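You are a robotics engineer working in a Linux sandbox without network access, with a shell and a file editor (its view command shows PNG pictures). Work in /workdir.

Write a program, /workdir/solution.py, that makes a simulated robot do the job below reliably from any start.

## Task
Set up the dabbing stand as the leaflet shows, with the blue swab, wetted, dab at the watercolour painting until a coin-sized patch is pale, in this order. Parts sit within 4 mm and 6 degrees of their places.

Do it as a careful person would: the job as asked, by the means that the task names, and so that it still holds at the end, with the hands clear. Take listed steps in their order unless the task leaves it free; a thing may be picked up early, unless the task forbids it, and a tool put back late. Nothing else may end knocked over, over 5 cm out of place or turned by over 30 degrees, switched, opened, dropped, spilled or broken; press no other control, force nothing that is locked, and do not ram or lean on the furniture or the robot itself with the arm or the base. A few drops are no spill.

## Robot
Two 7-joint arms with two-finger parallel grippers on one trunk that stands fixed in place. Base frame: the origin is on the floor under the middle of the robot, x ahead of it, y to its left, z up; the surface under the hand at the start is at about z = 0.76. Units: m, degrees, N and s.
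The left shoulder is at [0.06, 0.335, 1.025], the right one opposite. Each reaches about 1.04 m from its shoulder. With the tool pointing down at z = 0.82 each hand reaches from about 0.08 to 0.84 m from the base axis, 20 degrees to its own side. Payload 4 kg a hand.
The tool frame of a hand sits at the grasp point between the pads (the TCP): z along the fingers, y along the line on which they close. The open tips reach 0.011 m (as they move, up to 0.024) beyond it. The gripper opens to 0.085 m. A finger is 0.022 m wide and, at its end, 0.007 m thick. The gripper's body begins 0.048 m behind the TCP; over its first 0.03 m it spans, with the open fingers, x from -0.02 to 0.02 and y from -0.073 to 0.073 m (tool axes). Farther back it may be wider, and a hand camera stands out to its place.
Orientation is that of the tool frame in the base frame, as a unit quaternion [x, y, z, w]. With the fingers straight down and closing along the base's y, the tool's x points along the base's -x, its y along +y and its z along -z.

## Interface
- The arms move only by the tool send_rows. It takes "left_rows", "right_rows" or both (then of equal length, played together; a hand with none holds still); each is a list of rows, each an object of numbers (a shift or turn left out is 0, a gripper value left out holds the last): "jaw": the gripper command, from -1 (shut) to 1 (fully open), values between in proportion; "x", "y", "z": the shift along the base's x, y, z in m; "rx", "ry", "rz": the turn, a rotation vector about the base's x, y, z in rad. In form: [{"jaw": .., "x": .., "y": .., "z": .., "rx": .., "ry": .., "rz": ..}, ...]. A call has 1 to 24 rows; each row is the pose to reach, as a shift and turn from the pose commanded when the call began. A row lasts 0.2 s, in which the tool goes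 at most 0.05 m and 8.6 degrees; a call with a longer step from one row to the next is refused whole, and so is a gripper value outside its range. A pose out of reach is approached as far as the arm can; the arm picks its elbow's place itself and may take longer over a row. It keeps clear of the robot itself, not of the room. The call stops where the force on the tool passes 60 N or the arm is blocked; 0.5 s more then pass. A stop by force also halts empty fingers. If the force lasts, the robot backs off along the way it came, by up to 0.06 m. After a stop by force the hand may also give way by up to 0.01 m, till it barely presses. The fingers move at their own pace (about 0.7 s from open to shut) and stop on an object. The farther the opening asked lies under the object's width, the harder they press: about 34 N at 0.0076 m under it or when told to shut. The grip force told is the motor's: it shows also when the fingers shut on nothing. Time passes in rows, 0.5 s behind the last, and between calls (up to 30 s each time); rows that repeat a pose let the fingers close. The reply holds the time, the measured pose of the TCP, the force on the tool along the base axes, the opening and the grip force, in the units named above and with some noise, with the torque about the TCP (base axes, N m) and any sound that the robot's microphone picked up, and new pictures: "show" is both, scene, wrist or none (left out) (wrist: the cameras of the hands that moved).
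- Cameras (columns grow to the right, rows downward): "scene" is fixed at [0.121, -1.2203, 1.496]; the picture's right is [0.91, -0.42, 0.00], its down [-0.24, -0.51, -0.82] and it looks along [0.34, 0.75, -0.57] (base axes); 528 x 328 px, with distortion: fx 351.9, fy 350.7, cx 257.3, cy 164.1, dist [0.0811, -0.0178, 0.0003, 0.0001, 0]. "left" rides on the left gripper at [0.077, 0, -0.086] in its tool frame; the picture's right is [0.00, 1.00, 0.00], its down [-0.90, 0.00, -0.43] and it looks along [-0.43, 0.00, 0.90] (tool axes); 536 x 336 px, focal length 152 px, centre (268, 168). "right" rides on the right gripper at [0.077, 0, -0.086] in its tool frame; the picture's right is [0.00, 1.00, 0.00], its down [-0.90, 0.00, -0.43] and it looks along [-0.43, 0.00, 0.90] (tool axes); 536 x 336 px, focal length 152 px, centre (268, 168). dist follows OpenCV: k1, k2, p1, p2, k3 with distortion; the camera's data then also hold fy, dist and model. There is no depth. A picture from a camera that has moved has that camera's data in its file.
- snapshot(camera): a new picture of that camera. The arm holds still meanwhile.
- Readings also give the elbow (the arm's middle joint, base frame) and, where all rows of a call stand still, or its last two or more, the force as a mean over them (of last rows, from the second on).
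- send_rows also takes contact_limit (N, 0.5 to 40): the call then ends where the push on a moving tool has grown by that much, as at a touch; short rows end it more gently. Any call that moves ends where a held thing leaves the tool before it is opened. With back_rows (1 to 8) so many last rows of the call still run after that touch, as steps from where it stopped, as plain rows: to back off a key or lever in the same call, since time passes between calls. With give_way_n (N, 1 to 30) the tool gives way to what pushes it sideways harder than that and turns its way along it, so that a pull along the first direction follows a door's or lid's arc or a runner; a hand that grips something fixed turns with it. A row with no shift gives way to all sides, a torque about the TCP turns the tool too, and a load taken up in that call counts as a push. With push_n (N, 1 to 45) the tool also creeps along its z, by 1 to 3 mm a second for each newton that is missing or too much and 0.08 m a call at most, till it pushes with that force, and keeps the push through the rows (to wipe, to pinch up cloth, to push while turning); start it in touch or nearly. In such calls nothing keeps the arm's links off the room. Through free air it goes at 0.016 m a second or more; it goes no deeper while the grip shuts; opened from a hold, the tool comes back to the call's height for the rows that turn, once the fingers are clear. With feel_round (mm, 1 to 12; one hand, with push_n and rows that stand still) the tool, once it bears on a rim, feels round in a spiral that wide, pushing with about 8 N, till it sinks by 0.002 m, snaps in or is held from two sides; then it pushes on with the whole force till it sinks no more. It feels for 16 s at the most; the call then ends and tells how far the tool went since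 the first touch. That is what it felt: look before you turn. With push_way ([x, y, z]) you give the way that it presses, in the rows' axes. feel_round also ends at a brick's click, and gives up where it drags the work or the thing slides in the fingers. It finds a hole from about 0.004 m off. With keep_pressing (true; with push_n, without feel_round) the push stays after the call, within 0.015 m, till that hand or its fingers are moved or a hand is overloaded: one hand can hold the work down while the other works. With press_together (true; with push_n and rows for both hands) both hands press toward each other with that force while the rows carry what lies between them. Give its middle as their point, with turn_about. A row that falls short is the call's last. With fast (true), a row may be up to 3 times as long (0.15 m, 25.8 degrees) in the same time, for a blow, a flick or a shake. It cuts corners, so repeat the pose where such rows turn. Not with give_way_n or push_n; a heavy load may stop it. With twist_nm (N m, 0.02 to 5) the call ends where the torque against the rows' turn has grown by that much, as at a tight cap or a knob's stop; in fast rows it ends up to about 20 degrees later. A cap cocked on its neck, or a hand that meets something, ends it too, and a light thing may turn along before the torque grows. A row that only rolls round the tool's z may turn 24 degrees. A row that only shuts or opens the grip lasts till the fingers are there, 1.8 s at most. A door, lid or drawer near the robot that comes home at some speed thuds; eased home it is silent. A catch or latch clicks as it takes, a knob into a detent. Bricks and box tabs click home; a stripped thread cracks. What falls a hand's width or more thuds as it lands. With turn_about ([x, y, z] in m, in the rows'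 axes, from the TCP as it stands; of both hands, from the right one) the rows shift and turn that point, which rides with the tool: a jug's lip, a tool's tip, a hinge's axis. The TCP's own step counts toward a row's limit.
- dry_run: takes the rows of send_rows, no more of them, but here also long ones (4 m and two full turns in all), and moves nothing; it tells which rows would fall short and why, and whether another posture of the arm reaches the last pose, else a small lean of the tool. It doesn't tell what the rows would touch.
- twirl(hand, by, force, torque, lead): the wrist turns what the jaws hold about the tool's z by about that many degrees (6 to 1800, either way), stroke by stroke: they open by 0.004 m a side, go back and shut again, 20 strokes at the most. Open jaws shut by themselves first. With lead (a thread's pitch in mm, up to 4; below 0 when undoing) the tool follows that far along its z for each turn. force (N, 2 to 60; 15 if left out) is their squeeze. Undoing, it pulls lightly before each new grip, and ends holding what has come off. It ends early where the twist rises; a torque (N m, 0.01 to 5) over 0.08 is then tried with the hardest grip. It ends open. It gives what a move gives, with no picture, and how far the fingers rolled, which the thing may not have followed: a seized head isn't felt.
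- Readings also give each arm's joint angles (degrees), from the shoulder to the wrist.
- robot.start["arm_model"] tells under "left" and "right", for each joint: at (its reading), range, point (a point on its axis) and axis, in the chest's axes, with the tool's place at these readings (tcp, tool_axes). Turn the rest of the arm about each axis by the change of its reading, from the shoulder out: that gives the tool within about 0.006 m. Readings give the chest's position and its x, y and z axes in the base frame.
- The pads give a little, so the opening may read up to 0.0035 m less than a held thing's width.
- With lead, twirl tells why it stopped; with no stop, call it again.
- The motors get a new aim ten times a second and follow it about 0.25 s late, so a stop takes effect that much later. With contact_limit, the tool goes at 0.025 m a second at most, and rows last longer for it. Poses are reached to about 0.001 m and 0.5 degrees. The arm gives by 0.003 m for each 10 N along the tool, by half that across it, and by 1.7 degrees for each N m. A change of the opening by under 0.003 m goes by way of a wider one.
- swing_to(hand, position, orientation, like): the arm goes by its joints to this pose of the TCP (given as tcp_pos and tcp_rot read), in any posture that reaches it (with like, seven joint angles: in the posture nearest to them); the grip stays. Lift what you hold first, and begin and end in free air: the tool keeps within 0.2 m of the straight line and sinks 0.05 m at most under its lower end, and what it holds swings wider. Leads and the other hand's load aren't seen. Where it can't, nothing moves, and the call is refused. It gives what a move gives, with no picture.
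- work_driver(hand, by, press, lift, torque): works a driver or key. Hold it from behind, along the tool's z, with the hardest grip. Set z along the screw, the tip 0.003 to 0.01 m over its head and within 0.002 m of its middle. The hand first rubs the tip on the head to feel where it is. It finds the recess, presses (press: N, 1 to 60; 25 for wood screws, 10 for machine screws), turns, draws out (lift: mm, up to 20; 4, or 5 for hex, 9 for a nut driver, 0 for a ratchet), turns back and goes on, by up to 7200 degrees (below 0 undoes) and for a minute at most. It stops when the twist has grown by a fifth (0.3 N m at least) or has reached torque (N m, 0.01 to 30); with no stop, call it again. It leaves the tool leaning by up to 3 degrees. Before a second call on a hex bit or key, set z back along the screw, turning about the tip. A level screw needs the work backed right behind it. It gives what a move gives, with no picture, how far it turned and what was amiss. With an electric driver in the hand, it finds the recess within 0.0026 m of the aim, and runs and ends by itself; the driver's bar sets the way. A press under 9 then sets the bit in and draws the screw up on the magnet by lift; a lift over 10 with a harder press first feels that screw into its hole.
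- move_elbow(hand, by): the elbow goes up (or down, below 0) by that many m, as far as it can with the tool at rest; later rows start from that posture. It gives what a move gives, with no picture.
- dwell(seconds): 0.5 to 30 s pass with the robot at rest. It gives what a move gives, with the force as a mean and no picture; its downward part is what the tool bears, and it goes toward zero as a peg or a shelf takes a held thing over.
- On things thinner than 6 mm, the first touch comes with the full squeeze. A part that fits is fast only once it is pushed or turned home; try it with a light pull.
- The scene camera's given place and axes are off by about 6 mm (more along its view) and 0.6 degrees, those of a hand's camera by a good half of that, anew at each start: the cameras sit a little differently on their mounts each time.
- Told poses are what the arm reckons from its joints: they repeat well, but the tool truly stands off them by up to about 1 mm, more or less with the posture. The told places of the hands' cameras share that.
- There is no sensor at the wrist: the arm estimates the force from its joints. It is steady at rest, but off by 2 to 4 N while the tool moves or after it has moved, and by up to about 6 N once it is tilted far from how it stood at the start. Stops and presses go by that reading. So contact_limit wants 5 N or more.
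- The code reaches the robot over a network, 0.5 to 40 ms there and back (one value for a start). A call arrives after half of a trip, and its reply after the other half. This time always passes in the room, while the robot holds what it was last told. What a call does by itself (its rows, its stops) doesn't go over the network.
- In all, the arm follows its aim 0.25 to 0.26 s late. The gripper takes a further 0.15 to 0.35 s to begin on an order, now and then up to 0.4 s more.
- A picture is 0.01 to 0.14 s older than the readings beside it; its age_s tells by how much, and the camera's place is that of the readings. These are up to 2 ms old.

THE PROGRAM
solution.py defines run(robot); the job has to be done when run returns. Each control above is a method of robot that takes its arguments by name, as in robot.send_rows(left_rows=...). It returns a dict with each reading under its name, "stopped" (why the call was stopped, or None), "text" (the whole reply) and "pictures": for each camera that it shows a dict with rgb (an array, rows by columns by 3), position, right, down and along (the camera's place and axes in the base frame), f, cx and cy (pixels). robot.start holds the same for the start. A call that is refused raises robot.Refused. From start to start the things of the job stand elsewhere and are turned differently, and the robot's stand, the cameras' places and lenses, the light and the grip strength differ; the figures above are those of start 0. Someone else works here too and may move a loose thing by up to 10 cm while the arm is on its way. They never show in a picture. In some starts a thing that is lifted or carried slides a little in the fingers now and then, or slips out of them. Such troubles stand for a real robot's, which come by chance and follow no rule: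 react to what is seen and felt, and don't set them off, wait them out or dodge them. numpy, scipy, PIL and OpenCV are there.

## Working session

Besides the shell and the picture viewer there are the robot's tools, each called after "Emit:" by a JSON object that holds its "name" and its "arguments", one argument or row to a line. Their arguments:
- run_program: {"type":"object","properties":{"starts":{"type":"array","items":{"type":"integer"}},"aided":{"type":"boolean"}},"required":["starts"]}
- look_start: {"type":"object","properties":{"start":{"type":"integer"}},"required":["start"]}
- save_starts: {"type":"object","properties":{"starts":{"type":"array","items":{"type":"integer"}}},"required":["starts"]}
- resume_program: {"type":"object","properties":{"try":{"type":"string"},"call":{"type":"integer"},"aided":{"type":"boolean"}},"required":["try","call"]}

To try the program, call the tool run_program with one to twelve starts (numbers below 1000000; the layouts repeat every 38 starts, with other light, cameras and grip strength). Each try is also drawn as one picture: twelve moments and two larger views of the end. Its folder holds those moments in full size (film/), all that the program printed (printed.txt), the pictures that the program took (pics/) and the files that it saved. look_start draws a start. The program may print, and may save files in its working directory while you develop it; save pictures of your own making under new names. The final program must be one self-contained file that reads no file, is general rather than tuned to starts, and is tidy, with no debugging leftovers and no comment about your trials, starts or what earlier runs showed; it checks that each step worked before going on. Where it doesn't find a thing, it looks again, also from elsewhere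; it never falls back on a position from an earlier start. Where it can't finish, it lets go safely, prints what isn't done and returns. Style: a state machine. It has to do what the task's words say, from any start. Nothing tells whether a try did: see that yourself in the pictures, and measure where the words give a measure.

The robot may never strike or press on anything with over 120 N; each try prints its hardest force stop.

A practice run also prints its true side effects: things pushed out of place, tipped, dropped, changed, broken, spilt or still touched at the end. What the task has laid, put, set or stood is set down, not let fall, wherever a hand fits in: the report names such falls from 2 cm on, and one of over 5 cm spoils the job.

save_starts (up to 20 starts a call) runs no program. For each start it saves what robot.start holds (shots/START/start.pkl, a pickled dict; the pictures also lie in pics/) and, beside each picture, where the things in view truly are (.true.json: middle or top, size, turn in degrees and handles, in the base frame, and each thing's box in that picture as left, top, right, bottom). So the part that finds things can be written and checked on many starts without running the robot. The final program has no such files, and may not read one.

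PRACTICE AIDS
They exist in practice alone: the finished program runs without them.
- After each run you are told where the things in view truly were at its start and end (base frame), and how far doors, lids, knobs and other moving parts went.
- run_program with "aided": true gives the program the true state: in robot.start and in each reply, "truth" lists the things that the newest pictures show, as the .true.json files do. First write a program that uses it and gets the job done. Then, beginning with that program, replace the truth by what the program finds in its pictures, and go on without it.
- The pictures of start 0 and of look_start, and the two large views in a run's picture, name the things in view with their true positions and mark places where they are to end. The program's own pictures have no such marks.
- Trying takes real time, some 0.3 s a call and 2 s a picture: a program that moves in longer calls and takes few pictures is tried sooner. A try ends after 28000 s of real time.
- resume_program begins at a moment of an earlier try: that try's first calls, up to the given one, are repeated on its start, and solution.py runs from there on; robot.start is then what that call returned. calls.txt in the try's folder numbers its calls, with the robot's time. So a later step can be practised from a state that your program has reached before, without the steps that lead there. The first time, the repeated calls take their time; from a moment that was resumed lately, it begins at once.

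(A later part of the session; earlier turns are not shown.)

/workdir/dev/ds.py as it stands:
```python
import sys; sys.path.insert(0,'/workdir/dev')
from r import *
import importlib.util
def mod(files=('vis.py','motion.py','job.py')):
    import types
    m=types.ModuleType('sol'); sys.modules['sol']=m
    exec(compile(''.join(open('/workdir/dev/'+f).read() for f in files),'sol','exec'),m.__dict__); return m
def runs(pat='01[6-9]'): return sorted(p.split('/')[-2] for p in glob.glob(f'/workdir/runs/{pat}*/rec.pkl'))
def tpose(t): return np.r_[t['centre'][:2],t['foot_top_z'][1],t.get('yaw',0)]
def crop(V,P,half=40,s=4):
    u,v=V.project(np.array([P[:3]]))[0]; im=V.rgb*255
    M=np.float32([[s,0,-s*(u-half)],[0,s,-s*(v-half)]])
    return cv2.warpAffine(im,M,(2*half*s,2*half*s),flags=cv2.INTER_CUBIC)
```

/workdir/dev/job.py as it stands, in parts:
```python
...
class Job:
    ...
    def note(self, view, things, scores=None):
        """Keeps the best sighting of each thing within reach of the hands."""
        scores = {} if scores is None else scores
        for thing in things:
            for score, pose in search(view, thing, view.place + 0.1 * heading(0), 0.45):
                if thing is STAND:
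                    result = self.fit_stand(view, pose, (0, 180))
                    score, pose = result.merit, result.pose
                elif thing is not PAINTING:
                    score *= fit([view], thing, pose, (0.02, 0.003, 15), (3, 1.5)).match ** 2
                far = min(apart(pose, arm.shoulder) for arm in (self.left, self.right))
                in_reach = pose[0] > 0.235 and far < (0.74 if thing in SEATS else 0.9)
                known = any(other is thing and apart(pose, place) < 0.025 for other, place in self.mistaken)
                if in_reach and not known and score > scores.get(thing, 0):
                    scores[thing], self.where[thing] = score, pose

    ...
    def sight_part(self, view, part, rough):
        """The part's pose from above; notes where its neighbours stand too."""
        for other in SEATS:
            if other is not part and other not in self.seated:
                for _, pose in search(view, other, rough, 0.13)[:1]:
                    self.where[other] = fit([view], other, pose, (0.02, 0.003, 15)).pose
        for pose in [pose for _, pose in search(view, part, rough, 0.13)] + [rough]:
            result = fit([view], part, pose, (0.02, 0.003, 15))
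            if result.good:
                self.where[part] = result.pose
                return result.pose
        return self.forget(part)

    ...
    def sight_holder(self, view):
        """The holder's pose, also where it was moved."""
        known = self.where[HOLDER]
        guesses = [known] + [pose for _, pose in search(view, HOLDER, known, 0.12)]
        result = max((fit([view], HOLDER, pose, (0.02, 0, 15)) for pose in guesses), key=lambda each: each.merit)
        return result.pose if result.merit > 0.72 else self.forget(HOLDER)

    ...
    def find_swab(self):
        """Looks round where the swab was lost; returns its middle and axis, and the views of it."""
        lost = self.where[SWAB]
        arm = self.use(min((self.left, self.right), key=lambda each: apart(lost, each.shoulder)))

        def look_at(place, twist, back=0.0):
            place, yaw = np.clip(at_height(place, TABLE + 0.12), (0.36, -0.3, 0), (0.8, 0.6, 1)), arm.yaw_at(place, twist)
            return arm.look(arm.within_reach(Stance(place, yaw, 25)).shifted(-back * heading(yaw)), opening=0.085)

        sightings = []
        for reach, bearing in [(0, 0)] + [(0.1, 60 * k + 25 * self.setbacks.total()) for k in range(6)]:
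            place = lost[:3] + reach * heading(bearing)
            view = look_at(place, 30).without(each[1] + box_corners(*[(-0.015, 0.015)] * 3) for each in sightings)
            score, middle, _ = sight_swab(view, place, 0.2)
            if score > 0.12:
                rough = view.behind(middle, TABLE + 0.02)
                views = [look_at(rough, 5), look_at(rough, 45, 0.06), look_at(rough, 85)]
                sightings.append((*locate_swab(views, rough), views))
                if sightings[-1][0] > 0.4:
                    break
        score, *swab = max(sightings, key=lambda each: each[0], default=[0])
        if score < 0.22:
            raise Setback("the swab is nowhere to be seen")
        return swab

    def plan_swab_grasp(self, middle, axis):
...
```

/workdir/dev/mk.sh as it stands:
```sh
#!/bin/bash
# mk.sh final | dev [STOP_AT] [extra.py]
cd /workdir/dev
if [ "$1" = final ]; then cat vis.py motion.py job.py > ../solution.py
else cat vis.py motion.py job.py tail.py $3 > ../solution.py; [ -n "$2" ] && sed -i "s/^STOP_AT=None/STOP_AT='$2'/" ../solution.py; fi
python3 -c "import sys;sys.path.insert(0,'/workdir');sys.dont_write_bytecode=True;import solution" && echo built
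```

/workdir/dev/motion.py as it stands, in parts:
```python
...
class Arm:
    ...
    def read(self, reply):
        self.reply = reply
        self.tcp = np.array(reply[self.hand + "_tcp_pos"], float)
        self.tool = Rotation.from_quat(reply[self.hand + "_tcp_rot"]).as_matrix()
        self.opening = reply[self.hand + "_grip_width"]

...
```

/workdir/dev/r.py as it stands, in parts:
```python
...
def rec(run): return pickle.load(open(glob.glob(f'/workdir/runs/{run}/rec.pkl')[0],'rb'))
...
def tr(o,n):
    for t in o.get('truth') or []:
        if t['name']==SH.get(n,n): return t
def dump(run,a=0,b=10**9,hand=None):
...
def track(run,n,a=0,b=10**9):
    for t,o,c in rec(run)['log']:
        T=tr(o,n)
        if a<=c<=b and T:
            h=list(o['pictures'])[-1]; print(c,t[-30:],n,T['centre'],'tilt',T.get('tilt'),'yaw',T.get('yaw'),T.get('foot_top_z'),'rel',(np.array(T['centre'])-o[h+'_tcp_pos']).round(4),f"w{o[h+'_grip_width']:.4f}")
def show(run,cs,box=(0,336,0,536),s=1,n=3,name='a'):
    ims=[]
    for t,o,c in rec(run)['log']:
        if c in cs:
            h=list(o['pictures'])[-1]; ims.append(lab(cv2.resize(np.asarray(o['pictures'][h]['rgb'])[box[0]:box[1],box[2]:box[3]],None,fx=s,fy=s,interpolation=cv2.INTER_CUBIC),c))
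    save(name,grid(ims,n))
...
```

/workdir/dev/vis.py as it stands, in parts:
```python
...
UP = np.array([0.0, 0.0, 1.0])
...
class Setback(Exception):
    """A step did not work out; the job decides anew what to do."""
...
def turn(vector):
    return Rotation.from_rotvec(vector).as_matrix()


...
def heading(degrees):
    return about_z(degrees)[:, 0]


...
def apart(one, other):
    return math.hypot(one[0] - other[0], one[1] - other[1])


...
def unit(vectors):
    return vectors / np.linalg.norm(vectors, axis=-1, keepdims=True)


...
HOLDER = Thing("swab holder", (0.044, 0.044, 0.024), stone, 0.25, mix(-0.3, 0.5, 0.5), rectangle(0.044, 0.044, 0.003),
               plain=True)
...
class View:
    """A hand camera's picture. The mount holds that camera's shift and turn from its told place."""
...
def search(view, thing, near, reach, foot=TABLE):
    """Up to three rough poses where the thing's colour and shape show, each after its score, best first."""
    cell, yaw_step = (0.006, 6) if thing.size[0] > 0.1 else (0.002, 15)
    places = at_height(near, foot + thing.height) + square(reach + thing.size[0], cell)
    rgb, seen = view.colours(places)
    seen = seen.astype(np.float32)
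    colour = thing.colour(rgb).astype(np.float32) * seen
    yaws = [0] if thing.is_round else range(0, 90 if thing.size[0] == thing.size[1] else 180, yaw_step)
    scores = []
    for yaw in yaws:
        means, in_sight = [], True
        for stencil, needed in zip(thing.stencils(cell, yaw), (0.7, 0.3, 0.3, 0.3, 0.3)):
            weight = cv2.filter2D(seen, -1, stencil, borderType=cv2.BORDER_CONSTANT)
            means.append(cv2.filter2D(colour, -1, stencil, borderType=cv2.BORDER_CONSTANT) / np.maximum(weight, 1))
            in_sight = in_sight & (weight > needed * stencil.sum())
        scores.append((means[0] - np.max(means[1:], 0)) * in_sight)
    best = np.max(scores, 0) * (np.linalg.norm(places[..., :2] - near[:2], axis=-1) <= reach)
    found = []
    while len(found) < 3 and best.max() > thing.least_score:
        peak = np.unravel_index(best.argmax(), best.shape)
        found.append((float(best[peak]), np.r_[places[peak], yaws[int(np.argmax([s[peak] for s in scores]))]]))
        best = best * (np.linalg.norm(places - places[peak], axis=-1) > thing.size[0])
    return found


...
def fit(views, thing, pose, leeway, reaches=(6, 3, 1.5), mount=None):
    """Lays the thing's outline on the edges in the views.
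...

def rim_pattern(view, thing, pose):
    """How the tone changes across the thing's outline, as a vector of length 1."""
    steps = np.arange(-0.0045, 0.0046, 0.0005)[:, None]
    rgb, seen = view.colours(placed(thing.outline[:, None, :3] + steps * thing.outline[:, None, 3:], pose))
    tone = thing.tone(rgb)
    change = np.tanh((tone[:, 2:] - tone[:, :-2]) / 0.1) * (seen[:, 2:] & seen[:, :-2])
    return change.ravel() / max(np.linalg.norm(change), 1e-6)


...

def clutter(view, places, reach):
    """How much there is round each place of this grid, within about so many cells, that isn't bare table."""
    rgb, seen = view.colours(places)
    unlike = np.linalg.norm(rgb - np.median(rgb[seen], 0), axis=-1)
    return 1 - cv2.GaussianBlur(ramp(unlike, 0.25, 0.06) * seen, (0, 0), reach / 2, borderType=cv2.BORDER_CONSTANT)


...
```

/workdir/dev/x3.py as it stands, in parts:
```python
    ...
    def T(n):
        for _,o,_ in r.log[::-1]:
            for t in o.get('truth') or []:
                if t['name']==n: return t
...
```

View /workdir/v/a.png

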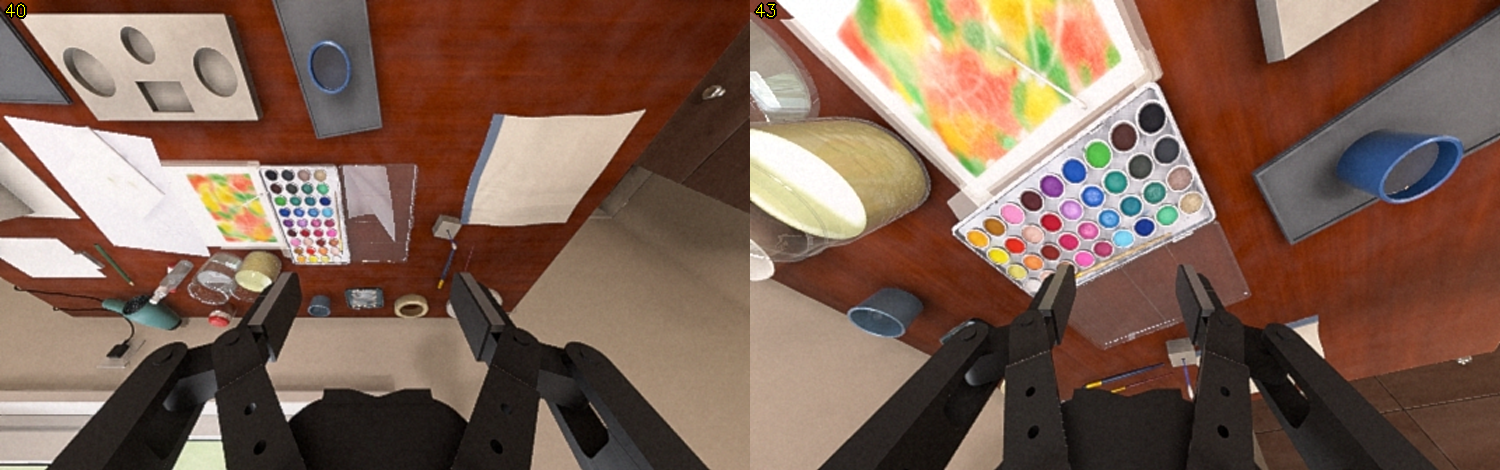

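```bash
cd /workdir/dev; python3 - <<'E'
from r import *
track('022_start4','used cotton swab',156,300)
track('022_start4','swab',118,170)
dump('022_start4',155,167)
show('022_start4',[134,157],n=2,s=1.4)
E
```

```text
157 _code/settle/recover_swab/look used cotton swab [0.7, -0.013, 0.762] tilt 0 yaw -59.0 [0.76, 0.765] rel [ 0.0058  0.0273 -0.0911] w0.0600
219 er_swab/find_swab/look_at/look used cotton swab [0.707, -0.02, 0.766] tilt 179 yaw -53.0 [0.763, 0.768] rel [ 0.1933 -0.341  -0.1136] w0.0852
221 er_swab/find_swab/look_at/look used cotton swab [0.707, -0.02, 0.766] tilt 179 yaw -53.0 [0.763, 0.768] rel [ 0.1937 -0.3409 -0.1137] w0.0852
118 dule_as_main/_run_code/sw/look swab [0.71, -0.03, 0.774] tilt 77 yaw 161.0 [0.763, 0.786] rel [ 0.033   0.0161 -0.1239] w0.0300
123 er_swab/find_swab/look_at/look swab [0.71, -0.03, 0.774] tilt 77 yaw 161.0 [0.763, 0.786] rel [ 0.0228  0.0099 -0.106 ] w0.0852
124 er_swab/find_swab/look_at/look swab [0.71, -0.03, 0.774] tilt 77 yaw 161.0 [0.763, 0.786] rel [ 0.0053  0.0006 -0.1056] w0.0852
125 er_swab/find_swab/look_at/look swab [0.71, -0.03, 0.774] tilt 77 yaw 161.0 [0.763, 0.786] rel [ 0.0617 -0.0195 -0.1059] w0.0852
126 er_swab/find_swab/look_at/look swab [0.71, -0.03, 0.774] tilt 77 yaw 161.0 [0.763, 0.786] rel [ 0.0194  0.0106 -0.1053] w0.0852
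134 _code/settle/recover_swab/look swab [0.71, -0.03, 0.774] tilt 77 yaw 161.0 [0.763, 0.786] rel [ 0.0125  0.0067 -0.0912] w0.0600
145 er_swab/find_swab/look_at/look swab [0.709, -0.032, 0.766] tilt 90 yaw 118.0 [0.762, 0.77] rel [ 0.0221  0.0077 -0.1138] w0.0852
146 er_swab/find_swab/look_at/look swab [0.709, -0.032, 0.766] tilt 90 yaw 118.0 [0.762, 0.77] rel [ 0.0108  0.0007 -0.1143] w0.0852
147 er_swab/find_swab/look_at/look swab [0.709, -0.032, 0.766] tilt 90 yaw 118.0 [0.762, 0.77] rel [ 0.0671 -0.0203 -0.1138] w0.0852
148 er_swab/find_swab/look_at/look swab [0.709, -0.032, 0.766] tilt 90 yaw 118.0 [0.762, 0.77] rel [ 0.0192  0.0064 -0.1137] w0.0852
157 _code/settle/recover_swab/look swab [0.709, -0.032, 0.766] tilt 90 yaw 118.0 [0.762, 0.77] rel [ 0.0148  0.0083 -0.0871] w0.0600
166 _run_code/settle/sw/look swab [0.403, 0.22, 1.073] tilt 40 yaw -40.0 [1.043, 1.104] rel [ 0.0028 -0.0002 -0.027 ] w0.0028Traceback (most recent call last):
  File "<stdin>", line 3, in <module>
  File "/workdir/dev/r.py", line 38, in track
    h=list(o['pictures'])[-1]; print(c,t[-30:],n,T['centre'],'tilt',T.get('tilt'),'yaw',T.get('yaw'),T.get('foot_top_z'),'rel',(np.array(T['centre'])-o[h+'_tcp_pos']).round(4),f"w{o[h+'_grip_width']:.4f}")
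                                                                                                                                                      ~^^^^^^^^^^^^^^
KeyError: 'left_tcp_pos'
```

View /workdir/v/a.png

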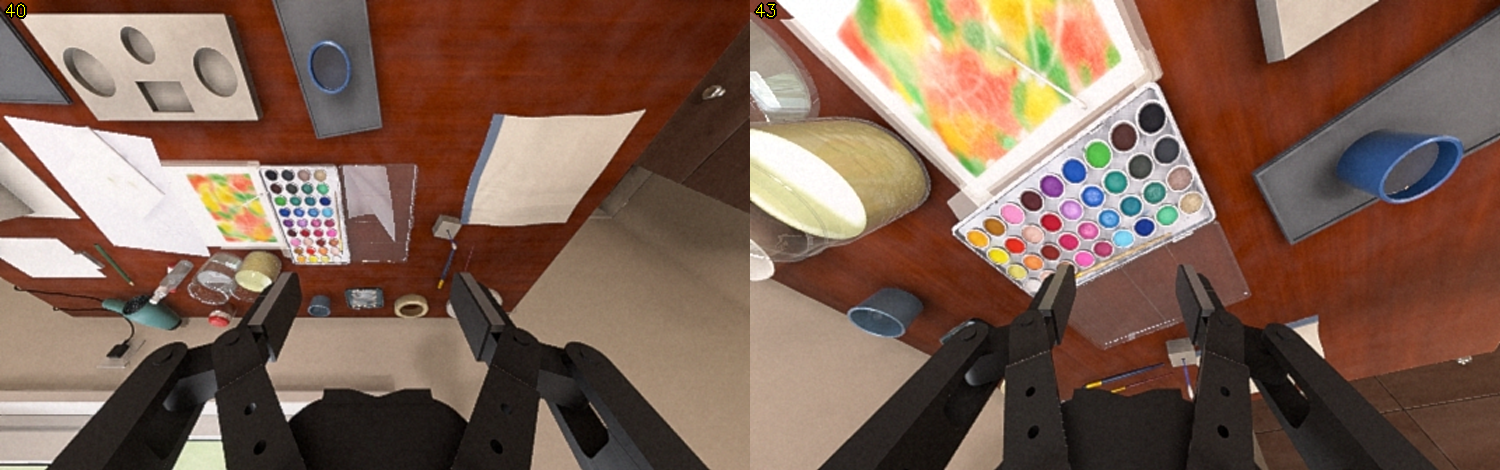

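```bash
cd /workdir/dev; sed -i "s/        if a<=c<=b and T:/        if a<=c<=b and T and 'left_tcp_pos' in o:/" r.py; python3 - <<'E'
s=open('vis.py').read()
old='''def rim_pattern(view, thing, pose):'''
new='''def fit_rough(view, thing, pose, height=0.003):
    """The best fit from a pose that a search gave. A plain thing's colour doesn't show its turn."""
    fits = [fit([view], thing, pose + [0, 0, 0, yaw], (0.02, height, 15)) for yaw in (0, 30, 60)[:1 + 2 * thing.plain]]
    return max(fits, key=lambda result: result.match)


def rim_pattern(view, thing, pose):'''
s=s.replace(old,new); open('vis.py','w').write(s)
E
cat > t31.py <<'E'
from ds import *
from multiprocessing import Pool
def work(run):
    S=mod(); R=rec(run); out=[]
    for t,o,c in R['log']:
        if not('look_for' in t and ('swab' in t or 'holder' in t)): continue
        h=list(o['pictures'])[-1]; T=tr(o,'holder')
        if h!='left' or not T: continue
        V=S.View(o,h,R['mount'][h]); res=[]
        for sc,p in S.search(V,S.HOLDER,V.place+0.1*S.heading(0),0.45):
            f=S.fit_rough(V,S.HOLDER,p); g=S.fit([V],S.HOLDER,p,(0.02,0.003,15),(3,1.5))
            f2=max((S.fit([V],S.HOLDER,p+[0,0,0,y],(0.02,0.003,15),(3,1.5)) for y in(0,30,60)),key=lambda r:r.match)
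            res.append(f"{'*' if S.apart(p,T['centre'])<0.02 else ' '}s{sc:.2f} old{g.match:.2f} new{f.match:.2f} n3{f2.match:.2f}")
        out.append(f'{run} {c} '+' | '.join(res))
    return out
if __name__=='__main__':
    with Pool(2) as p: print('\n'.join(sum(p.map(work,runs('01[6-9]')+runs('02[0-9]')),[])))
E
time OMP_NUM_THREADS=1 python3 t31.py
```

```text
017_start2 138 *s0.56 old0.93 new0.93 n30.93 |  s0.37 old0.45 new0.52 n30.45 |  s0.36 old0.07 new0.48 n30.22
017_start3 115 *s0.61 old0.93 new0.97 n30.93 |  s0.46 old0.63 new0.68 n30.63 |  s0.39 old0.27 new0.37 n30.27
017_start3 168 *s0.72 old1.00 new1.00 n31.00 |  s0.41 old0.55 new0.63 n30.55 |  s0.38 old0.42 new0.55 n30.42
017_start3 177 *s0.62 old0.92 new0.92 n30.92 |  s0.45 old0.57 new0.55 n30.57 |  s0.39 old0.22 new0.30 n30.22
017_start4 117 *s0.63 old1.00 new1.00 n31.00 |  s0.43 old0.53 new0.53 n30.53 |  s0.39 old0.42 new0.57 n30.53
017_start6 124 *s0.68 old1.00 new1.00 n31.00 |  s0.44 old0.48 new0.52 n30.48 |  s0.44 old0.55 new0.65 n30.62
019_start10 128 *s0.64 old1.00 new1.00 n31.00 |  s0.48 old0.52 new0.48 n30.52 |  s0.46 old0.47 new0.50 n30.50
019_start12 115 *s0.51 old1.00 new1.00 n31.00 |  s0.48 old0.57 new0.55 n30.57 |  s0.44 old0.40 new0.40 n30.40
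019_start13 113  s0.49 old0.52 new0.53 n30.55 | *s0.48 old1.00 new1.00 n31.00 |  s0.40 old0.15 new0.32 n30.25
019_start13 127 *s0.63 old0.53 new1.00 n31.00 |  s0.39 old0.35 new0.45 n30.40 |  s0.39 old0.47 new0.58 n30.47
019_start15 122  s0.47 old0.48 new0.52 n30.52 | *s0.44 old0.95 new0.95 n30.95 |  s0.40 old0.40 new0.48 n30.43
019_start15 136 *s0.63 old1.00 new1.00 n31.00 |  s0.42 old0.57 new0.52 n30.57 |  s0.39 old0.30 new0.65 n30.43
019_start16 113 *s0.61 old0.98 new0.98 n30.98 |  s0.51 old0.68 new0.45 n30.72 |  s0.51 old0.55 new0.55 n30.58
019_start7 121 *s0.62 old0.98 new0.70 n30.98 |  s0.37 old0.48 new0.47 n30.48 |  s0.36 old0.25 new0.42 n30.35
020_start12 22  s0.50 old0.57 new0.58 n30.58 | *s0.50 old1.00 new1.00 n31.00 |  s0.47 old0.63 new0.48 n30.63
020_start13 22 *s0.47 old1.00 new0.98 n31.00 |  s0.45 old0.58 new0.53 n30.58 |  s0.39 old0.52 new0.55 n30.52
020_start16 22 *s0.64 old0.98 new0.98 n30.98 |  s0.54 old0.50 new0.47 n30.50 |  s0.45 old0.43 new0.57 n30.43
020_start4 22 *s0.63 old1.00 new1.00 n31.00 |  s0.44 old0.58 new0.48 n30.58 |  s0.38 old0.40 new0.42 n30.40
020_start6 22 *s0.68 old1.00 new1.00 n31.00 |  s0.44 old0.53 new0.58 n30.55 |  s0.38 old0.53 new0.65 n30.63
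020_start7 22 *s0.63 old0.97 new0.68 n30.97 |  s0.33 old0.53 new0.55 n30.53 |  s0.32 old0.18 new0.45 n30.18
021_start12 40 *s0.51 old1.00 new1.00 n31.00 |  s0.48 old0.53 new0.45 n30.53 |  s0.45 old0.60 new0.60 n30.63
021_start13 40  s0.47 old0.53 new0.55 n30.53 | *s0.46 old1.00 new1.00 n31.00 |  s0.39 old0.37 new0.30 n30.37
021_start4 40 *s0.63 old0.98 new0.98 n31.00 |  s0.46 old0.47 new0.42 n30.52 |  s0.39 old0.58 new0.58 n30.58
021_start7 40 *s0.61 old1.00 new0.77 n31.00 |  s0.34 old0.05 new0.50 n30.18 |  s0.34 old0.55 new0.55 n30.55
022_start12 40 *s0.50 old1.00 new1.00 n31.00 |  s0.47 old0.55 new0.53 n30.55 |  s0.42 old0.27 new0.38 n30.27
022_start13 40  s0.47 old0.57 new0.52 n30.57 | *s0.47 old0.40 new1.00 n31.00 |  s0.41 old0.57 new0.60 n30.63
022_start4 40 *s0.63 old0.98 new0.98 n30.98 |  s0.44 old0.45 new0.50 n30.45 |  s0.40 old0.47 new0.55 n30.47
022_start7 40 *s0.61 old1.00 new0.72 n31.00 |  s0.34 old0.07 new0.47 n30.25 |  s0.34 old0.53 new0.53 n30.53
real	0m10.741s
user	0m19.271s
sys	0m1.092s
```

```bash
cd /workdir/dev; python3 - <<'E'
s=open('vis.py').read()
a=s.index('def fit_rough'); b=s.index('def rim_pattern')
s=s[:a]+'''def fit_rough(view, thing, pose, height=0.003, reaches=(6, 3, 1.5)):
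    """The best fit from a pose that a search gave. A plain thing's colour doesn't show how it is turned."""
    guesses = [pose + [0, 0, 0, yaw] for yaw in ((0, 30, 60) if thing.plain else (0,))]
    return max((fit([view], thing, guess, (0.02, height, 15), reaches) for guess in guesses), key=lambda each: each.match)


'''+s[b:]
s=s.replace("Up to three rough poses","Up to five rough poses").replace("while len(found) < 3 and","while len(found) < 5 and")
open('vis.py','w').write(s)
s=open('job.py').read()
s=s.replace("score *= fit([view], thing, pose, (0.02, 0.003, 15), (3, 1.5)).match ** 2","score *= fit_rough(view, thing, pose, reaches=(3, 1.5)).match ** 2")
s=s.replace("self.where[other] = fit([view], other, pose, (0.02, 0.003, 15)).pose","self.where[other] = fit_rough(view, other, pose).pose")
s=s.replace("result = fit([view], part, pose, (0.02, 0.003, 15))","result = fit_rough(view, part, pose)")
s=s.replace("result = max((fit([view], HOLDER, pose, (0.02, 0, 15)) for pose in guesses), key=lambda each: each.merit)","result = max((fit_rough(view, HOLDER, pose, 0) for pose in guesses), key=lambda each: each.merit)")
old='''        score, *swab = max(sightings, key=lambda each: each[0], default=[0])
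        if score < 0.22:
            raise Setback("the swab is nowhere to be seen")
        return swab
'''
new='''        if not any(each[0] > 0.22 for each in sightings):
            raise Setback("the swab is nowhere to be seen")
        _, middle, axis, views = max(sightings, key=lambda each: each[0])
        return middle, settled(axis), views
'''
assert old in s; s=s.replace(old,new)
open('job.py','w').write(s)
s=open('vis.py').read()
old='''def clutter('''
new='''def settled(axis):
    """The axis of a loose swab: one that seems nearly level lies flat, one that seems nearly upright stands."""
    return UP if abs(axis[2]) > 0.995 else unit(axis * [1, 1, abs(axis[2]) > 0.1])


def clutter('''
s=s.replace(old,new); open('vis.py','w').write(s)
E
sed -n '/def pick_part/,/def sight_part/p' job.py; ./mk.sh dev
```

```text
    def pick_part(self):
        part = next(each for each in SEATS if each not in self.seated)
        if part not in self.where:
            self.look_for(part, (self.right, self.left), NEAR_LOOKOUTS)
        pose, seat = self.where[part], self.seat(part)
        arms = sorted((self.right, self.left), key=lambda each: max(apart(pose, each.shoulder),
                                                                    apart(seat, each.shoulder)))
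        other_arm = self.setbacks["pick_part", len(self.seated)] >= 4 and apart(pose, arms[1].shoulder) < 0.72
        arm = self.use(arms[other_arm])
        for _ in range(4):
            yaw = arm.yaw_at(pose, 35)
            above = arm.look(arm.within_reach(Stance(at_height(pose, TABLE + 0.17) + 0.04 * heading(yaw), yaw)))
            pose = self.sight_part(above, part, pose)
            take_yaw, put_yaw, tilt = self.plan_grasp(arm, part, pose)
            take, width = self.grasp_stance(part, pose, take_yaw, tilt)
            close = arm.look(take.at(pose[2] + 0.05), opening=width + FINGER_ROOM)
            result = fit([above, close], part, pose, (0.02, 0.006, 8))
            if not result.good:
                continue
            pose = self.where[part] = result.pose
            if self.is_seat(part, pose):
                return self.note_seated(part)
            take_yaw += 0 if part.is_round else wrapped(pose[3] - take_yaw, 90)
            take, width = self.grasp_stance(part, pose, take_yaw, tilt)
            if self.close_on(arm, part, pose, take, width):
                self.load.yaw = put_yaw
                return self.seat_part
        return self.forget(part)

    def sight_part(self, view, part, rough):
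built
```

Emit:
{"name": "run_program", "arguments": {
  "starts": [3,10,15,16,13,21],
  "aided": true
}}

```text
start 3: the program ran to its end; ended at 668 s after 323 calls; force stops 0; side effects: none; picture: runs/023_start3/film.png
truly, at the start (base frame, m): stone dabbing stand middle [0.38, -0.044, 0.772], turned -178.0 degrees; pink blotting block middle [0.425, -0.161, 0.774], turned 99.0 degrees; yellow rinse cup middle [0.381, -0.333, 0.788], turned -33.0 degrees; blue water cup middle [0.381, 0.141, 0.788], turned -131.0 degrees; black swab pot middle [0.268, -0.188, 0.78], turned 44.0 degrees; blue swab middle [0.711, 0.333, 0.803], turned -104.0 degrees; watercolour painting middle [0.679, -0.172, 0.761], its own corners [[0.577, -0.024, 0.76], [0.577, -0.32, 0.76], [0.78, -0.32, 0.76], [0.78, -0.024, 0.76]], 100% lying open; folded paper towel middle [0.593, -0.288, 0.763], its own corners [[0.517, -0.341, 0.761], [0.588, -0.383, 0.761], [0.586, -0.382, 0.761], [0.516, -0.34, 0.761]], 35% lying open; yellow cup board middle [0.347, -0.311, 0.765], turned -94.0 degrees; bottom strip of masking tape middle [0.577, -0.106, 0.76], its own corners [[0.565, -0.016, 0.76], [0.565, -0.196, 0.76], [0.589, -0.195, 0.761], [0.588, -0.016, 0.76]], 100% lying open; pencil sketch of a flower middle [0.655, -0.316, 0.76], its own corners [[0.528, -0.186, 0.76], [0.495, -0.398, 0.76], [0.78, -0.447, 0.76], [0.819, -0.229, 0.76]], 100% lying open; blue cup board middle [0.433, 0.15, 0.765], turned -103.0 degrees; used cotton swab middle [0.649, -0.061, 0.765], turned -62.0 degrees; mister's pump head middle [0.846, -0.304, 0.872], slid to -0.0 (shut 0.0, open 0.005); faceted jar of clean water middle [0.842, -0.187, 0.81], turned -78.0 degrees; small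 water mister middle [0.846, -0.304, 0.81], turned -90.0 degrees
truly, at the end (base frame, m): stone dabbing stand middle [0.38, -0.044, 0.772], turned -178.0 degrees; pink blotting block middle [0.381, -0.07, 0.786], turned -178.0 degrees; yellow rinse cup middle [0.464, -0.042, 0.794], turned -1.0 degrees; blue water cup middle [0.294, -0.048, 0.794], turned -129.0 degrees; black swab pot middle [0.379, -0.017, 0.792], turned 31.0 degrees; watercolour painting middle [0.679, -0.172, 0.761], its own corners [[0.577, -0.024, 0.76], [0.577, -0.32, 0.76], [0.78, -0.32, 0.76], [0.78, -0.024, 0.76]], 100% lying open; dabbing stand leaflet middle [0.533, -0.652, 0.893], turned -87.0 degrees; yellow cup board middle [0.347, -0.311, 0.765], turned -94.0 degrees; painting rag middle [0.597, 0.508, 0.761], its own corners [[0.479, 0.627, 0.761], [0.486, 0.389, 0.761], [0.707, 0.394, 0.761], [0.7, 0.631, 0.761]], 100% lying open
truly, parts that move: mister's pump head slides from 0 (shut) to 5 (open) mm: -0 at the start, -0 to -0 on the way, -0 at the end; paint box lid turns from 0 (shut) to 180 (open) degrees: 180 at the start, 180 to 180 on the way, 180 at the end
The pink block sits in its recess.
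The black pot sits in its recess.
The yellow cup sits in its recess.
The blue cup sits in its recess.
The swab has left the fingers.
The pale patch is 27 mm wide; 61% of its colour is gone.
The job is done.

start 10: the program ran to its end; ended at 834 s after 429 calls; force stops 0; side effects: none; picture: runs/023_start10/film.png
truly, at the start (base frame, m): stone dabbing stand middle [0.364, -0.107, 0.772], turned -121.0 degrees; pink blotting block middle [0.342, -0.332, 0.78], turned 92.0 degrees; yellow rinse cup middle [0.432, -0.319, 0.788], turned -33.0 degrees; blue water cup middle [0.41, 0.161, 0.788], turned -5.0 degrees; black swab pot middle [0.263, 0.079, 0.78], turned 88.0 degrees; blue swab middle [0.697, 0.352, 0.803], turned -79.0 degrees; watercolour painting middle [0.679, -0.172, 0.761], its own corners [[0.577, -0.024, 0.76], [0.577, -0.32, 0.76], [0.78, -0.32, 0.76], [0.78, -0.024, 0.76]], 100% lying open; blue cup board middle [0.444, 0.163, 0.765], turned -91.0 degrees; bottom strip of masking tape middle [0.577, -0.106, 0.76], its own corners [[0.565, -0.016, 0.76], [0.565, -0.196, 0.76], [0.589, -0.195, 0.761], [0.588, -0.016, 0.76]], 100% lying open; yellow cup board middle [0.367, -0.315, 0.765], turned -87.0 degrees; used cotton swab middle [0.649, -0.061, 0.765], turned -62.0 degrees; folded paper towel middle [0.593, -0.288, 0.763], its own corners [[0.517, -0.341, 0.761], [0.588, -0.383, 0.761], [0.586, -0.382, 0.761], [0.516, -0.34, 0.761]], 35% lying open; paint box lid middle [0.7, 0.211, 0.763], turned to 180.0 degrees (shut 0.0, open 180.0); left strip of masking tape middle [0.694, -0.026, 0.761], its own corners [[0.566, -0.014, 0.76], [0.566, -0.039, 0.76], [0.817, -0.036, 0.76], [0.826, -0.013, 0.76]], 100%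 lying open; round brush no. 6 middle [0.711, 0.12, 0.77], turned -1.0 degrees; pencil sketch of a flower middle [0.655, -0.316, 0.76], its own corners [[0.528, -0.186, 0.76], [0.495, -0.398, 0.76], [0.78, -0.447, 0.76], [0.819, -0.229, 0.76]], 100% lying open
truly, at the end (base frame, m): stone dabbing stand middle [0.364, -0.107, 0.772], turned -121.0 degrees; pink blotting block middle [0.387, -0.12, 0.786], turned 59.0 degrees; yellow rinse cup middle [0.408, -0.034, 0.794], turned 26.0 degrees; blue water cup middle [0.32, -0.179, 0.794], turned -21.0 degrees; black swab pot middle [0.34, -0.093, 0.792], turned 131.0 degrees; blue swab middle [0.448, 0.203, 0.768], turned -98.0 degrees; watercolour painting middle [0.679, -0.172, 0.761], its own corners [[0.577, -0.024, 0.76], [0.577, -0.32, 0.76], [0.78, -0.32, 0.76], [0.78, -0.024, 0.76]], 100% lying open; dabbing stand leaflet middle [0.567, -0.652, 0.893], turned -85.0 degrees; yellow cup board middle [0.367, -0.315, 0.765], turned -87.0 degrees; painting rag middle [0.597, 0.508, 0.761], its own corners [[0.479, 0.627, 0.761], [0.486, 0.389, 0.761], [0.707, 0.394, 0.761], [0.7, 0.631, 0.761]], 100% lying open
truly, parts that move: paint box lid turns from 0 (shut) to 180 (open) degrees: 180 at the start, 180 to 180 on the way, 180 at the end
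The pink block sits in its recess.
The black pot sits in its recess.
The yellow cup sits in its recess.
The blue cup sits in its recess.
dab: stopped in row 13 (left hand): the held thing left the tool; the commanded pose is now the measured one
The swab has left the fingers.
The swab has left the fingers.
recover_swab: the left hand fell short
recover_swab: the left hand fell short
recover_swab: the left hand fell short
recover_swab: the left hand fell short
recover_swab: the left hand fell short
recover_swab: the left hand fell short
Not done: the patch isn't pale; the swab isn't back in its holder.

start 15: the program ran to its end; ended at 632 s after 311 calls; force stops 0; side effects: none; picture: runs/023_start15/film.png
truly, at the start (base frame, m): stone dabbing stand middle [0.471, -0.054, 0.772], turned -87.0 degrees; pink blotting block middle [0.333, -0.063, 0.774], turned -40.0 degrees; yellow rinse cup middle [0.311, -0.189, 0.782], turned -112.0 degrees; blue water cup middle [0.525, 0.167, 0.788], turned -171.0 degrees; black swab pot middle [0.342, 0.123, 0.78], turned 49.0 degrees; watercolour painting middle [0.729, -0.122, 0.761], its own corners [[0.627, 0.026, 0.76], [0.627, -0.27, 0.76], [0.83, -0.27, 0.76], [0.83, 0.026, 0.76]], 100% lying open; blue cup board middle [0.491, 0.195, 0.765], turned -95.0 degrees; bottom strip of masking tape middle [0.627, -0.056, 0.76], its own corners [[0.615, 0.034, 0.76], [0.615, -0.146, 0.76], [0.639, -0.145, 0.761], [0.638, 0.034, 0.76]], 100% lying open; yellow cup board middle [0.435, -0.257, 0.765], turned -86.0 degrees; painting rag middle [0.647, 0.558, 0.761], its own corners [[0.529, 0.676, 0.761], [0.536, 0.439, 0.761], [0.757, 0.444, 0.761], [0.75, 0.681, 0.761]], 100% lying open;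 stone swab holder middle [0.752, 0.41, 0.772], turned -78.0 degrees; folded paper towel middle [0.643, -0.238, 0.763], its own corners [[0.567, -0.291, 0.761], [0.638, -0.334, 0.761], [0.636, -0.332, 0.761], [0.566, -0.29, 0.761]], 35% lying open; paint box lid middle [0.75, 0.261, 0.763], turned to 180.0 degrees (shut 0.0, open 180.0); pencil sketch of a flower middle [0.705, -0.266, 0.76], its own corners [[0.578, -0.136, 0.76], [0.545, -0.348, 0.76], [0.83, -0.397, 0.76], [0.869, -0.179, 0.76]], 100% lying open
truly, at the end (base frame, m): stone dabbing stand middle [0.471, -0.054, 0.772], turned -87.0 degrees; pink blotting block middle [0.499, -0.053, 0.786], turned -87.0 degrees; yellow rinse cup middle [0.467, 0.031, 0.794], turned -124.0 degrees; blue water cup middle [0.475, -0.139, 0.794], turned -168.0 degrees; black swab pot middle [0.442, -0.056, 0.792], turned 37.0 degrees; watercolour painting middle [0.729, -0.122, 0.761], its own corners [[0.627, 0.026, 0.76], [0.627, -0.27, 0.76], [0.83, -0.27, 0.76], [0.83, 0.026, 0.76]], 100% lying open; dabbing stand leaflet middle [0.636, -0.612, 0.893], turned -89.0 degrees; painting rag middle [0.647, 0.558, 0.761], its own corners [[0.529, 0.676, 0.761], [0.536, 0.439, 0.761], [0.757, 0.444, 0.761], [0.75, 0.681, 0.761]], 100% lying open; yellow cup board middle [0.435, -0.257, 0.765], turned -86.0 degrees
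truly, parts that move: paint box lid turns from 0 (shut) to 180 (open) degrees: 180 at the start, 180 to 180 on the way, 180 at the end
The pink block sits in its recess.
pick_part: the black pot isn't where it seemed to be
The black pot sits in its recess.
The yellow cup sits in its recess.
The blue cup sits in its recess.
The pale patch is 25 mm wide; 59% of its colour is gone.
The job is done.

start 16: the program ran to its end; ended at 609 s after 308 calls; force stops 0; side effects: none; picture: runs/023_start16/film.png
truly, at the start (base frame, m): stone dabbing stand middle [0.433, -0.113, 0.772], turned -78.0 degrees; pink blotting block middle [0.39, -0.451, 0.774], turned -85.0 degrees; yellow rinse cup middle [0.295, -0.195, 0.782], turned -71.0 degrees; blue water cup middle [0.457, 0.121, 0.788], turned -81.0 degrees; black swab pot middle [0.401, 0.078, 0.786], turned 40.0 degrees; watercolour painting middle [0.679, -0.172, 0.761], its own corners [[0.577, -0.024, 0.76], [0.577, -0.32, 0.76], [0.78, -0.32, 0.76], [0.78, -0.024, 0.76]], 100% lying open; blue cup board middle [0.416, 0.114, 0.765], turned -81.0 degrees; paint box lid middle [0.7, 0.211, 0.763], turned to 180.0 degrees (shut 0.0, open 180.0); stone swab holder middle [0.685, 0.336, 0.772], turned -73.0 degrees; round brush no. 6 middle [0.711, 0.12, 0.77], turned -1.0 degrees; yellow cup board middle [0.38, -0.32, 0.765], turned -90.0 degrees; watercolour paint box middle [0.703, 0.059, 0.767], turned -89.0 degrees; folded paper towel middle [0.593, -0.288, 0.763], its own corners [[0.517, -0.341, 0.761], [0.588, -0.383, 0.761], [0.586, -0.382, 0.761], [0.516, -0.34, 0.761]], 35% lying open; bottom strip of masking tape middle [0.577, -0.106, 0.76], its own corners [[0.565,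 -0.016, 0.76], [0.565, -0.196, 0.76], [0.589, -0.195, 0.761], [0.588, -0.016, 0.76]], 100% lying open; left strip of masking tape middle [0.694, -0.026, 0.761], its own corners [[0.566, -0.014, 0.76], [0.566, -0.039, 0.76], [0.817, -0.036, 0.76], [0.826, -0.013, 0.76]], 100% lying open; used cotton swab middle [0.649, -0.061, 0.765], turned -62.0 degrees
truly, at the end (base frame, m): stone dabbing stand middle [0.433, -0.113, 0.772], turned -78.0 degrees; pink blotting block middle [0.46, -0.107, 0.786], turned -78.0 degrees; yellow rinse cup middle [0.414, -0.03, 0.794], turned -58.0 degrees; blue water cup middle [0.452, -0.196, 0.794], turned -113.0 degrees; black swab pot middle [0.405, -0.12, 0.792], turned 37.0 degrees; watercolour painting middle [0.679, -0.172, 0.761], its own corners [[0.577, -0.024, 0.76], [0.577, -0.32, 0.76], [0.78, -0.32, 0.76], [0.78, -0.024, 0.76]], 100% lying open; dabbing stand leaflet middle [0.582, -0.666, 0.893], turned -87.0 degrees; yellow cup board middle [0.38, -0.32, 0.765], turned -90.0 degrees; painting rag middle [0.597, 0.508, 0.761], its own corners [[0.479, 0.627, 0.761], [0.486, 0.389, 0.761], [0.707, 0.394, 0.761], [0.7, 0.631, 0.761]], 100% lying open
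truly, parts that move: paint box lid turns from 0 (shut) to 180 (open) degrees: 180 at the start, 180 to 180 on the way, 180 at the end
The pink block sits in its recess.
The black pot sits in its recess.
The yellow cup sits in its recess.
The blue cup sits in its recess.
The pale patch is 27 mm wide; 62% of its colour is gone.
The job is done.

start 13: the program ran to its end; ended at 499 s after 284 calls; force stops 0; side effects: none; picture: runs/023_start13/film.png
truly, at the start (base frame, m): stone dabbing stand middle [0.487, -0.102, 0.772], turned -90.0 degrees; pink blotting block middle [0.373, -0.2, 0.774], turned -115.0 degrees; yellow rinse cup middle [0.359, -0.087, 0.782], turned -21.0 degrees; blue water cup middle [0.478, 0.142, 0.788], turned -36.0 degrees; black swab pot middle [0.373, 0.058, 0.78], turned 45.0 degrees; watercolour painting middle [0.729, -0.172, 0.761], its own corners [[0.627, -0.024, 0.76], [0.627, -0.32, 0.76], [0.83, -0.32, 0.76], [0.83, -0.024, 0.76]], 100% lying open; bottom strip of masking tape middle [0.627, -0.106, 0.76], its own corners [[0.615, -0.016, 0.76], [0.615, -0.196, 0.76], [0.639, -0.195, 0.761], [0.638, -0.016, 0.76]], 100% lying open; blue cup board middle [0.471, 0.141, 0.765], turned -80.0 degrees; yellow cup board middle [0.43, -0.319, 0.765], turned -91.0 degrees; folded paper towel middle [0.643, -0.288, 0.763], its own corners [[0.567, -0.341, 0.761], [0.638, -0.384, 0.761], [0.636, -0.382, 0.761], [0.566, -0.34, 0.761]], 35% lying open; pencil sketch of a flower middle [0.705, -0.316, 0.76], its own corners [[0.578, -0.186, 0.76], [0.545, -0.398, 0.76], [0.83, -0.447, 0.76], [0.869, -0.229, 0.76]], 100% lying open
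truly, at the end (base frame, m): stone dabbing stand middle [0.487, -0.102, 0.772], turned -90.0 degrees; pink blotting block middle [0.514, -0.101, 0.786], turned -90.0 degrees; yellow rinse cup middle [0.488, -0.017, 0.798], turned -30.0 degrees; blue water cup middle [0.478, 0.142, 0.788], turned -36.0 degrees; black swab pot middle [0.46, -0.102, 0.792], turned 31.0 degrees; watercolour painting middle [0.729, -0.172, 0.761], its own corners [[0.627, -0.024, 0.76], [0.627, -0.32, 0.76], [0.83, -0.32, 0.76], [0.83, -0.024, 0.76]], 100% lying open; dabbing stand leaflet middle [0.64, -0.658, 0.893], turned -93.0 degrees; yellow cup board middle [0.43, -0.319, 0.765], turned -91.0 degrees; painting rag middle [0.647, 0.508, 0.761], its own corners [[0.529, 0.627, 0.761], [0.536, 0.389, 0.761], [0.757, 0.394, 0.761], [0.75, 0.631, 0.761]], 100% lying open
truly, parts that move: paint box lid turns from 0 (shut) to 180 (open) degrees: 180 at the start, 180 to 180 on the way, 180 at the end
The pink block sits in its recess.
The black pot sits in its recess.
seat_part: the yellow cup doesn't sit in its recess
pick_part: the yellow cup isn't where it seemed to be
pick_part: the yellow cup isn't where it seemed to be
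pick_part: the yellow cup isn't where it seemed to be
pick_part: the yellow cup isn't where it seemed to be
pick_part: the yellow cup isn't where it seemed to be
pick_part: the yellow cup isn't where it seemed to be
Not done: the yellow cup isn't in the stand; the blue cup isn't in the stand; the patch isn't pale.

start 21: the program ran to its end; ended at 643 s after 322 calls; force stops 0; side effects: none; picture: runs/023_start21/film.png
truly, at the start (base frame, m): stone dabbing stand middle [0.462, -0.186, 0.772], turned 101.0 degrees; pink blotting block middle [0.293, -0.371, 0.774], turned 5.0 degrees; yellow rinse cup middle [0.503, -0.403, 0.788], turned -111.0 degrees; blue water cup middle [0.515, 0.054, 0.788], turned -133.0 degrees; black swab pot middle [0.323, -0.296, 0.78], turned -81.0 degrees; blue swab middle [0.748, 0.256, 0.803], turned -102.0 degrees; watercolour painting middle [0.729, -0.272, 0.761], its own corners [[0.627, -0.124, 0.76], [0.627, -0.42, 0.76], [0.83, -0.42, 0.76], [0.83, -0.124, 0.76]], 100% lying open; yellow cup board middle [0.439, -0.405, 0.765], turned -88.0 degrees; blue cup board middle [0.464, 0.054, 0.765], turned -75.0 degrees; folded paper towel middle [0.643, -0.388, 0.763], its own corners [[0.567, -0.441, 0.761], [0.638, -0.484, 0.761], [0.636, -0.482, 0.761], [0.566, -0.44, 0.761]], 35% lying open; used cotton swab middle [0.699, -0.161, 0.765], turned -62.0 degrees; pencil sketch of a flower middle [0.705, -0.416, 0.76], its own corners [[0.578, -0.286, 0.76], [0.545, -0.498, 0.76], [0.83, -0.547, 0.76], [0.869, -0.329, 0.76]], 100% lying open; left strip of masking tape middle [0.744, -0.126, 0.761], its own corners [[0.616, -0.114, 0.76], [0.616, -0.139, 0.76], [0.867, -0.136, 0.76], [0.876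, -0.113, 0.76]], 100% lying open
truly, at the end (base frame, m): stone dabbing stand middle [0.459, -0.188, 0.772], turned 100.0 degrees; pink blotting block middle [0.433, -0.192, 0.786], turned 101.0 degrees; yellow rinse cup middle [0.475, -0.272, 0.794], turned -101.0 degrees; blue water cup middle [0.443, -0.105, 0.794], turned -108.0 degrees; black swab pot middle [0.486, -0.183, 0.792], turned -8.0 degrees; blue swab middle [0.748, 0.256, 0.803], turned -116.0 degrees; watercolour painting middle [0.729, -0.272, 0.761], its own corners [[0.627, -0.124, 0.76], [0.627, -0.42, 0.76], [0.83, -0.42, 0.76], [0.83, -0.124, 0.76]], 100% lying open; yellow cup board middle [0.439, -0.405, 0.765], turned -88.0 degrees; dabbing stand leaflet middle [0.593, -0.771, 0.893], turned -90.0 degrees; painting rag middle [0.647, 0.408, 0.761], its own corners [[0.528, 0.526, 0.761], [0.536, 0.289, 0.761], [0.757, 0.294, 0.761], [0.75, 0.531, 0.761]], 100% lying open; folded paper towel middle [0.643, -0.388, 0.763], its own corners [[0.567, -0.441, 0.761], [0.638, -0.484, 0.761], [0.636, -0.482, 0.761], [0.566, -0.44, 0.761]], 35% lying open
truly, parts that move: paint box lid turns from 0 (shut) to 180 (open) degrees: 180 at the start, 180 to 180 on the way, 180 at the end
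The pink block sits in its recess.
seat_part: the black pot doesn't sit in its recess
The black pot sits in its recess.
The yellow cup sits in its recess.
The blue cup sits in its recess.
The pale patch is 26 mm wide; 64% of its colour is gone.
The job is done.
```

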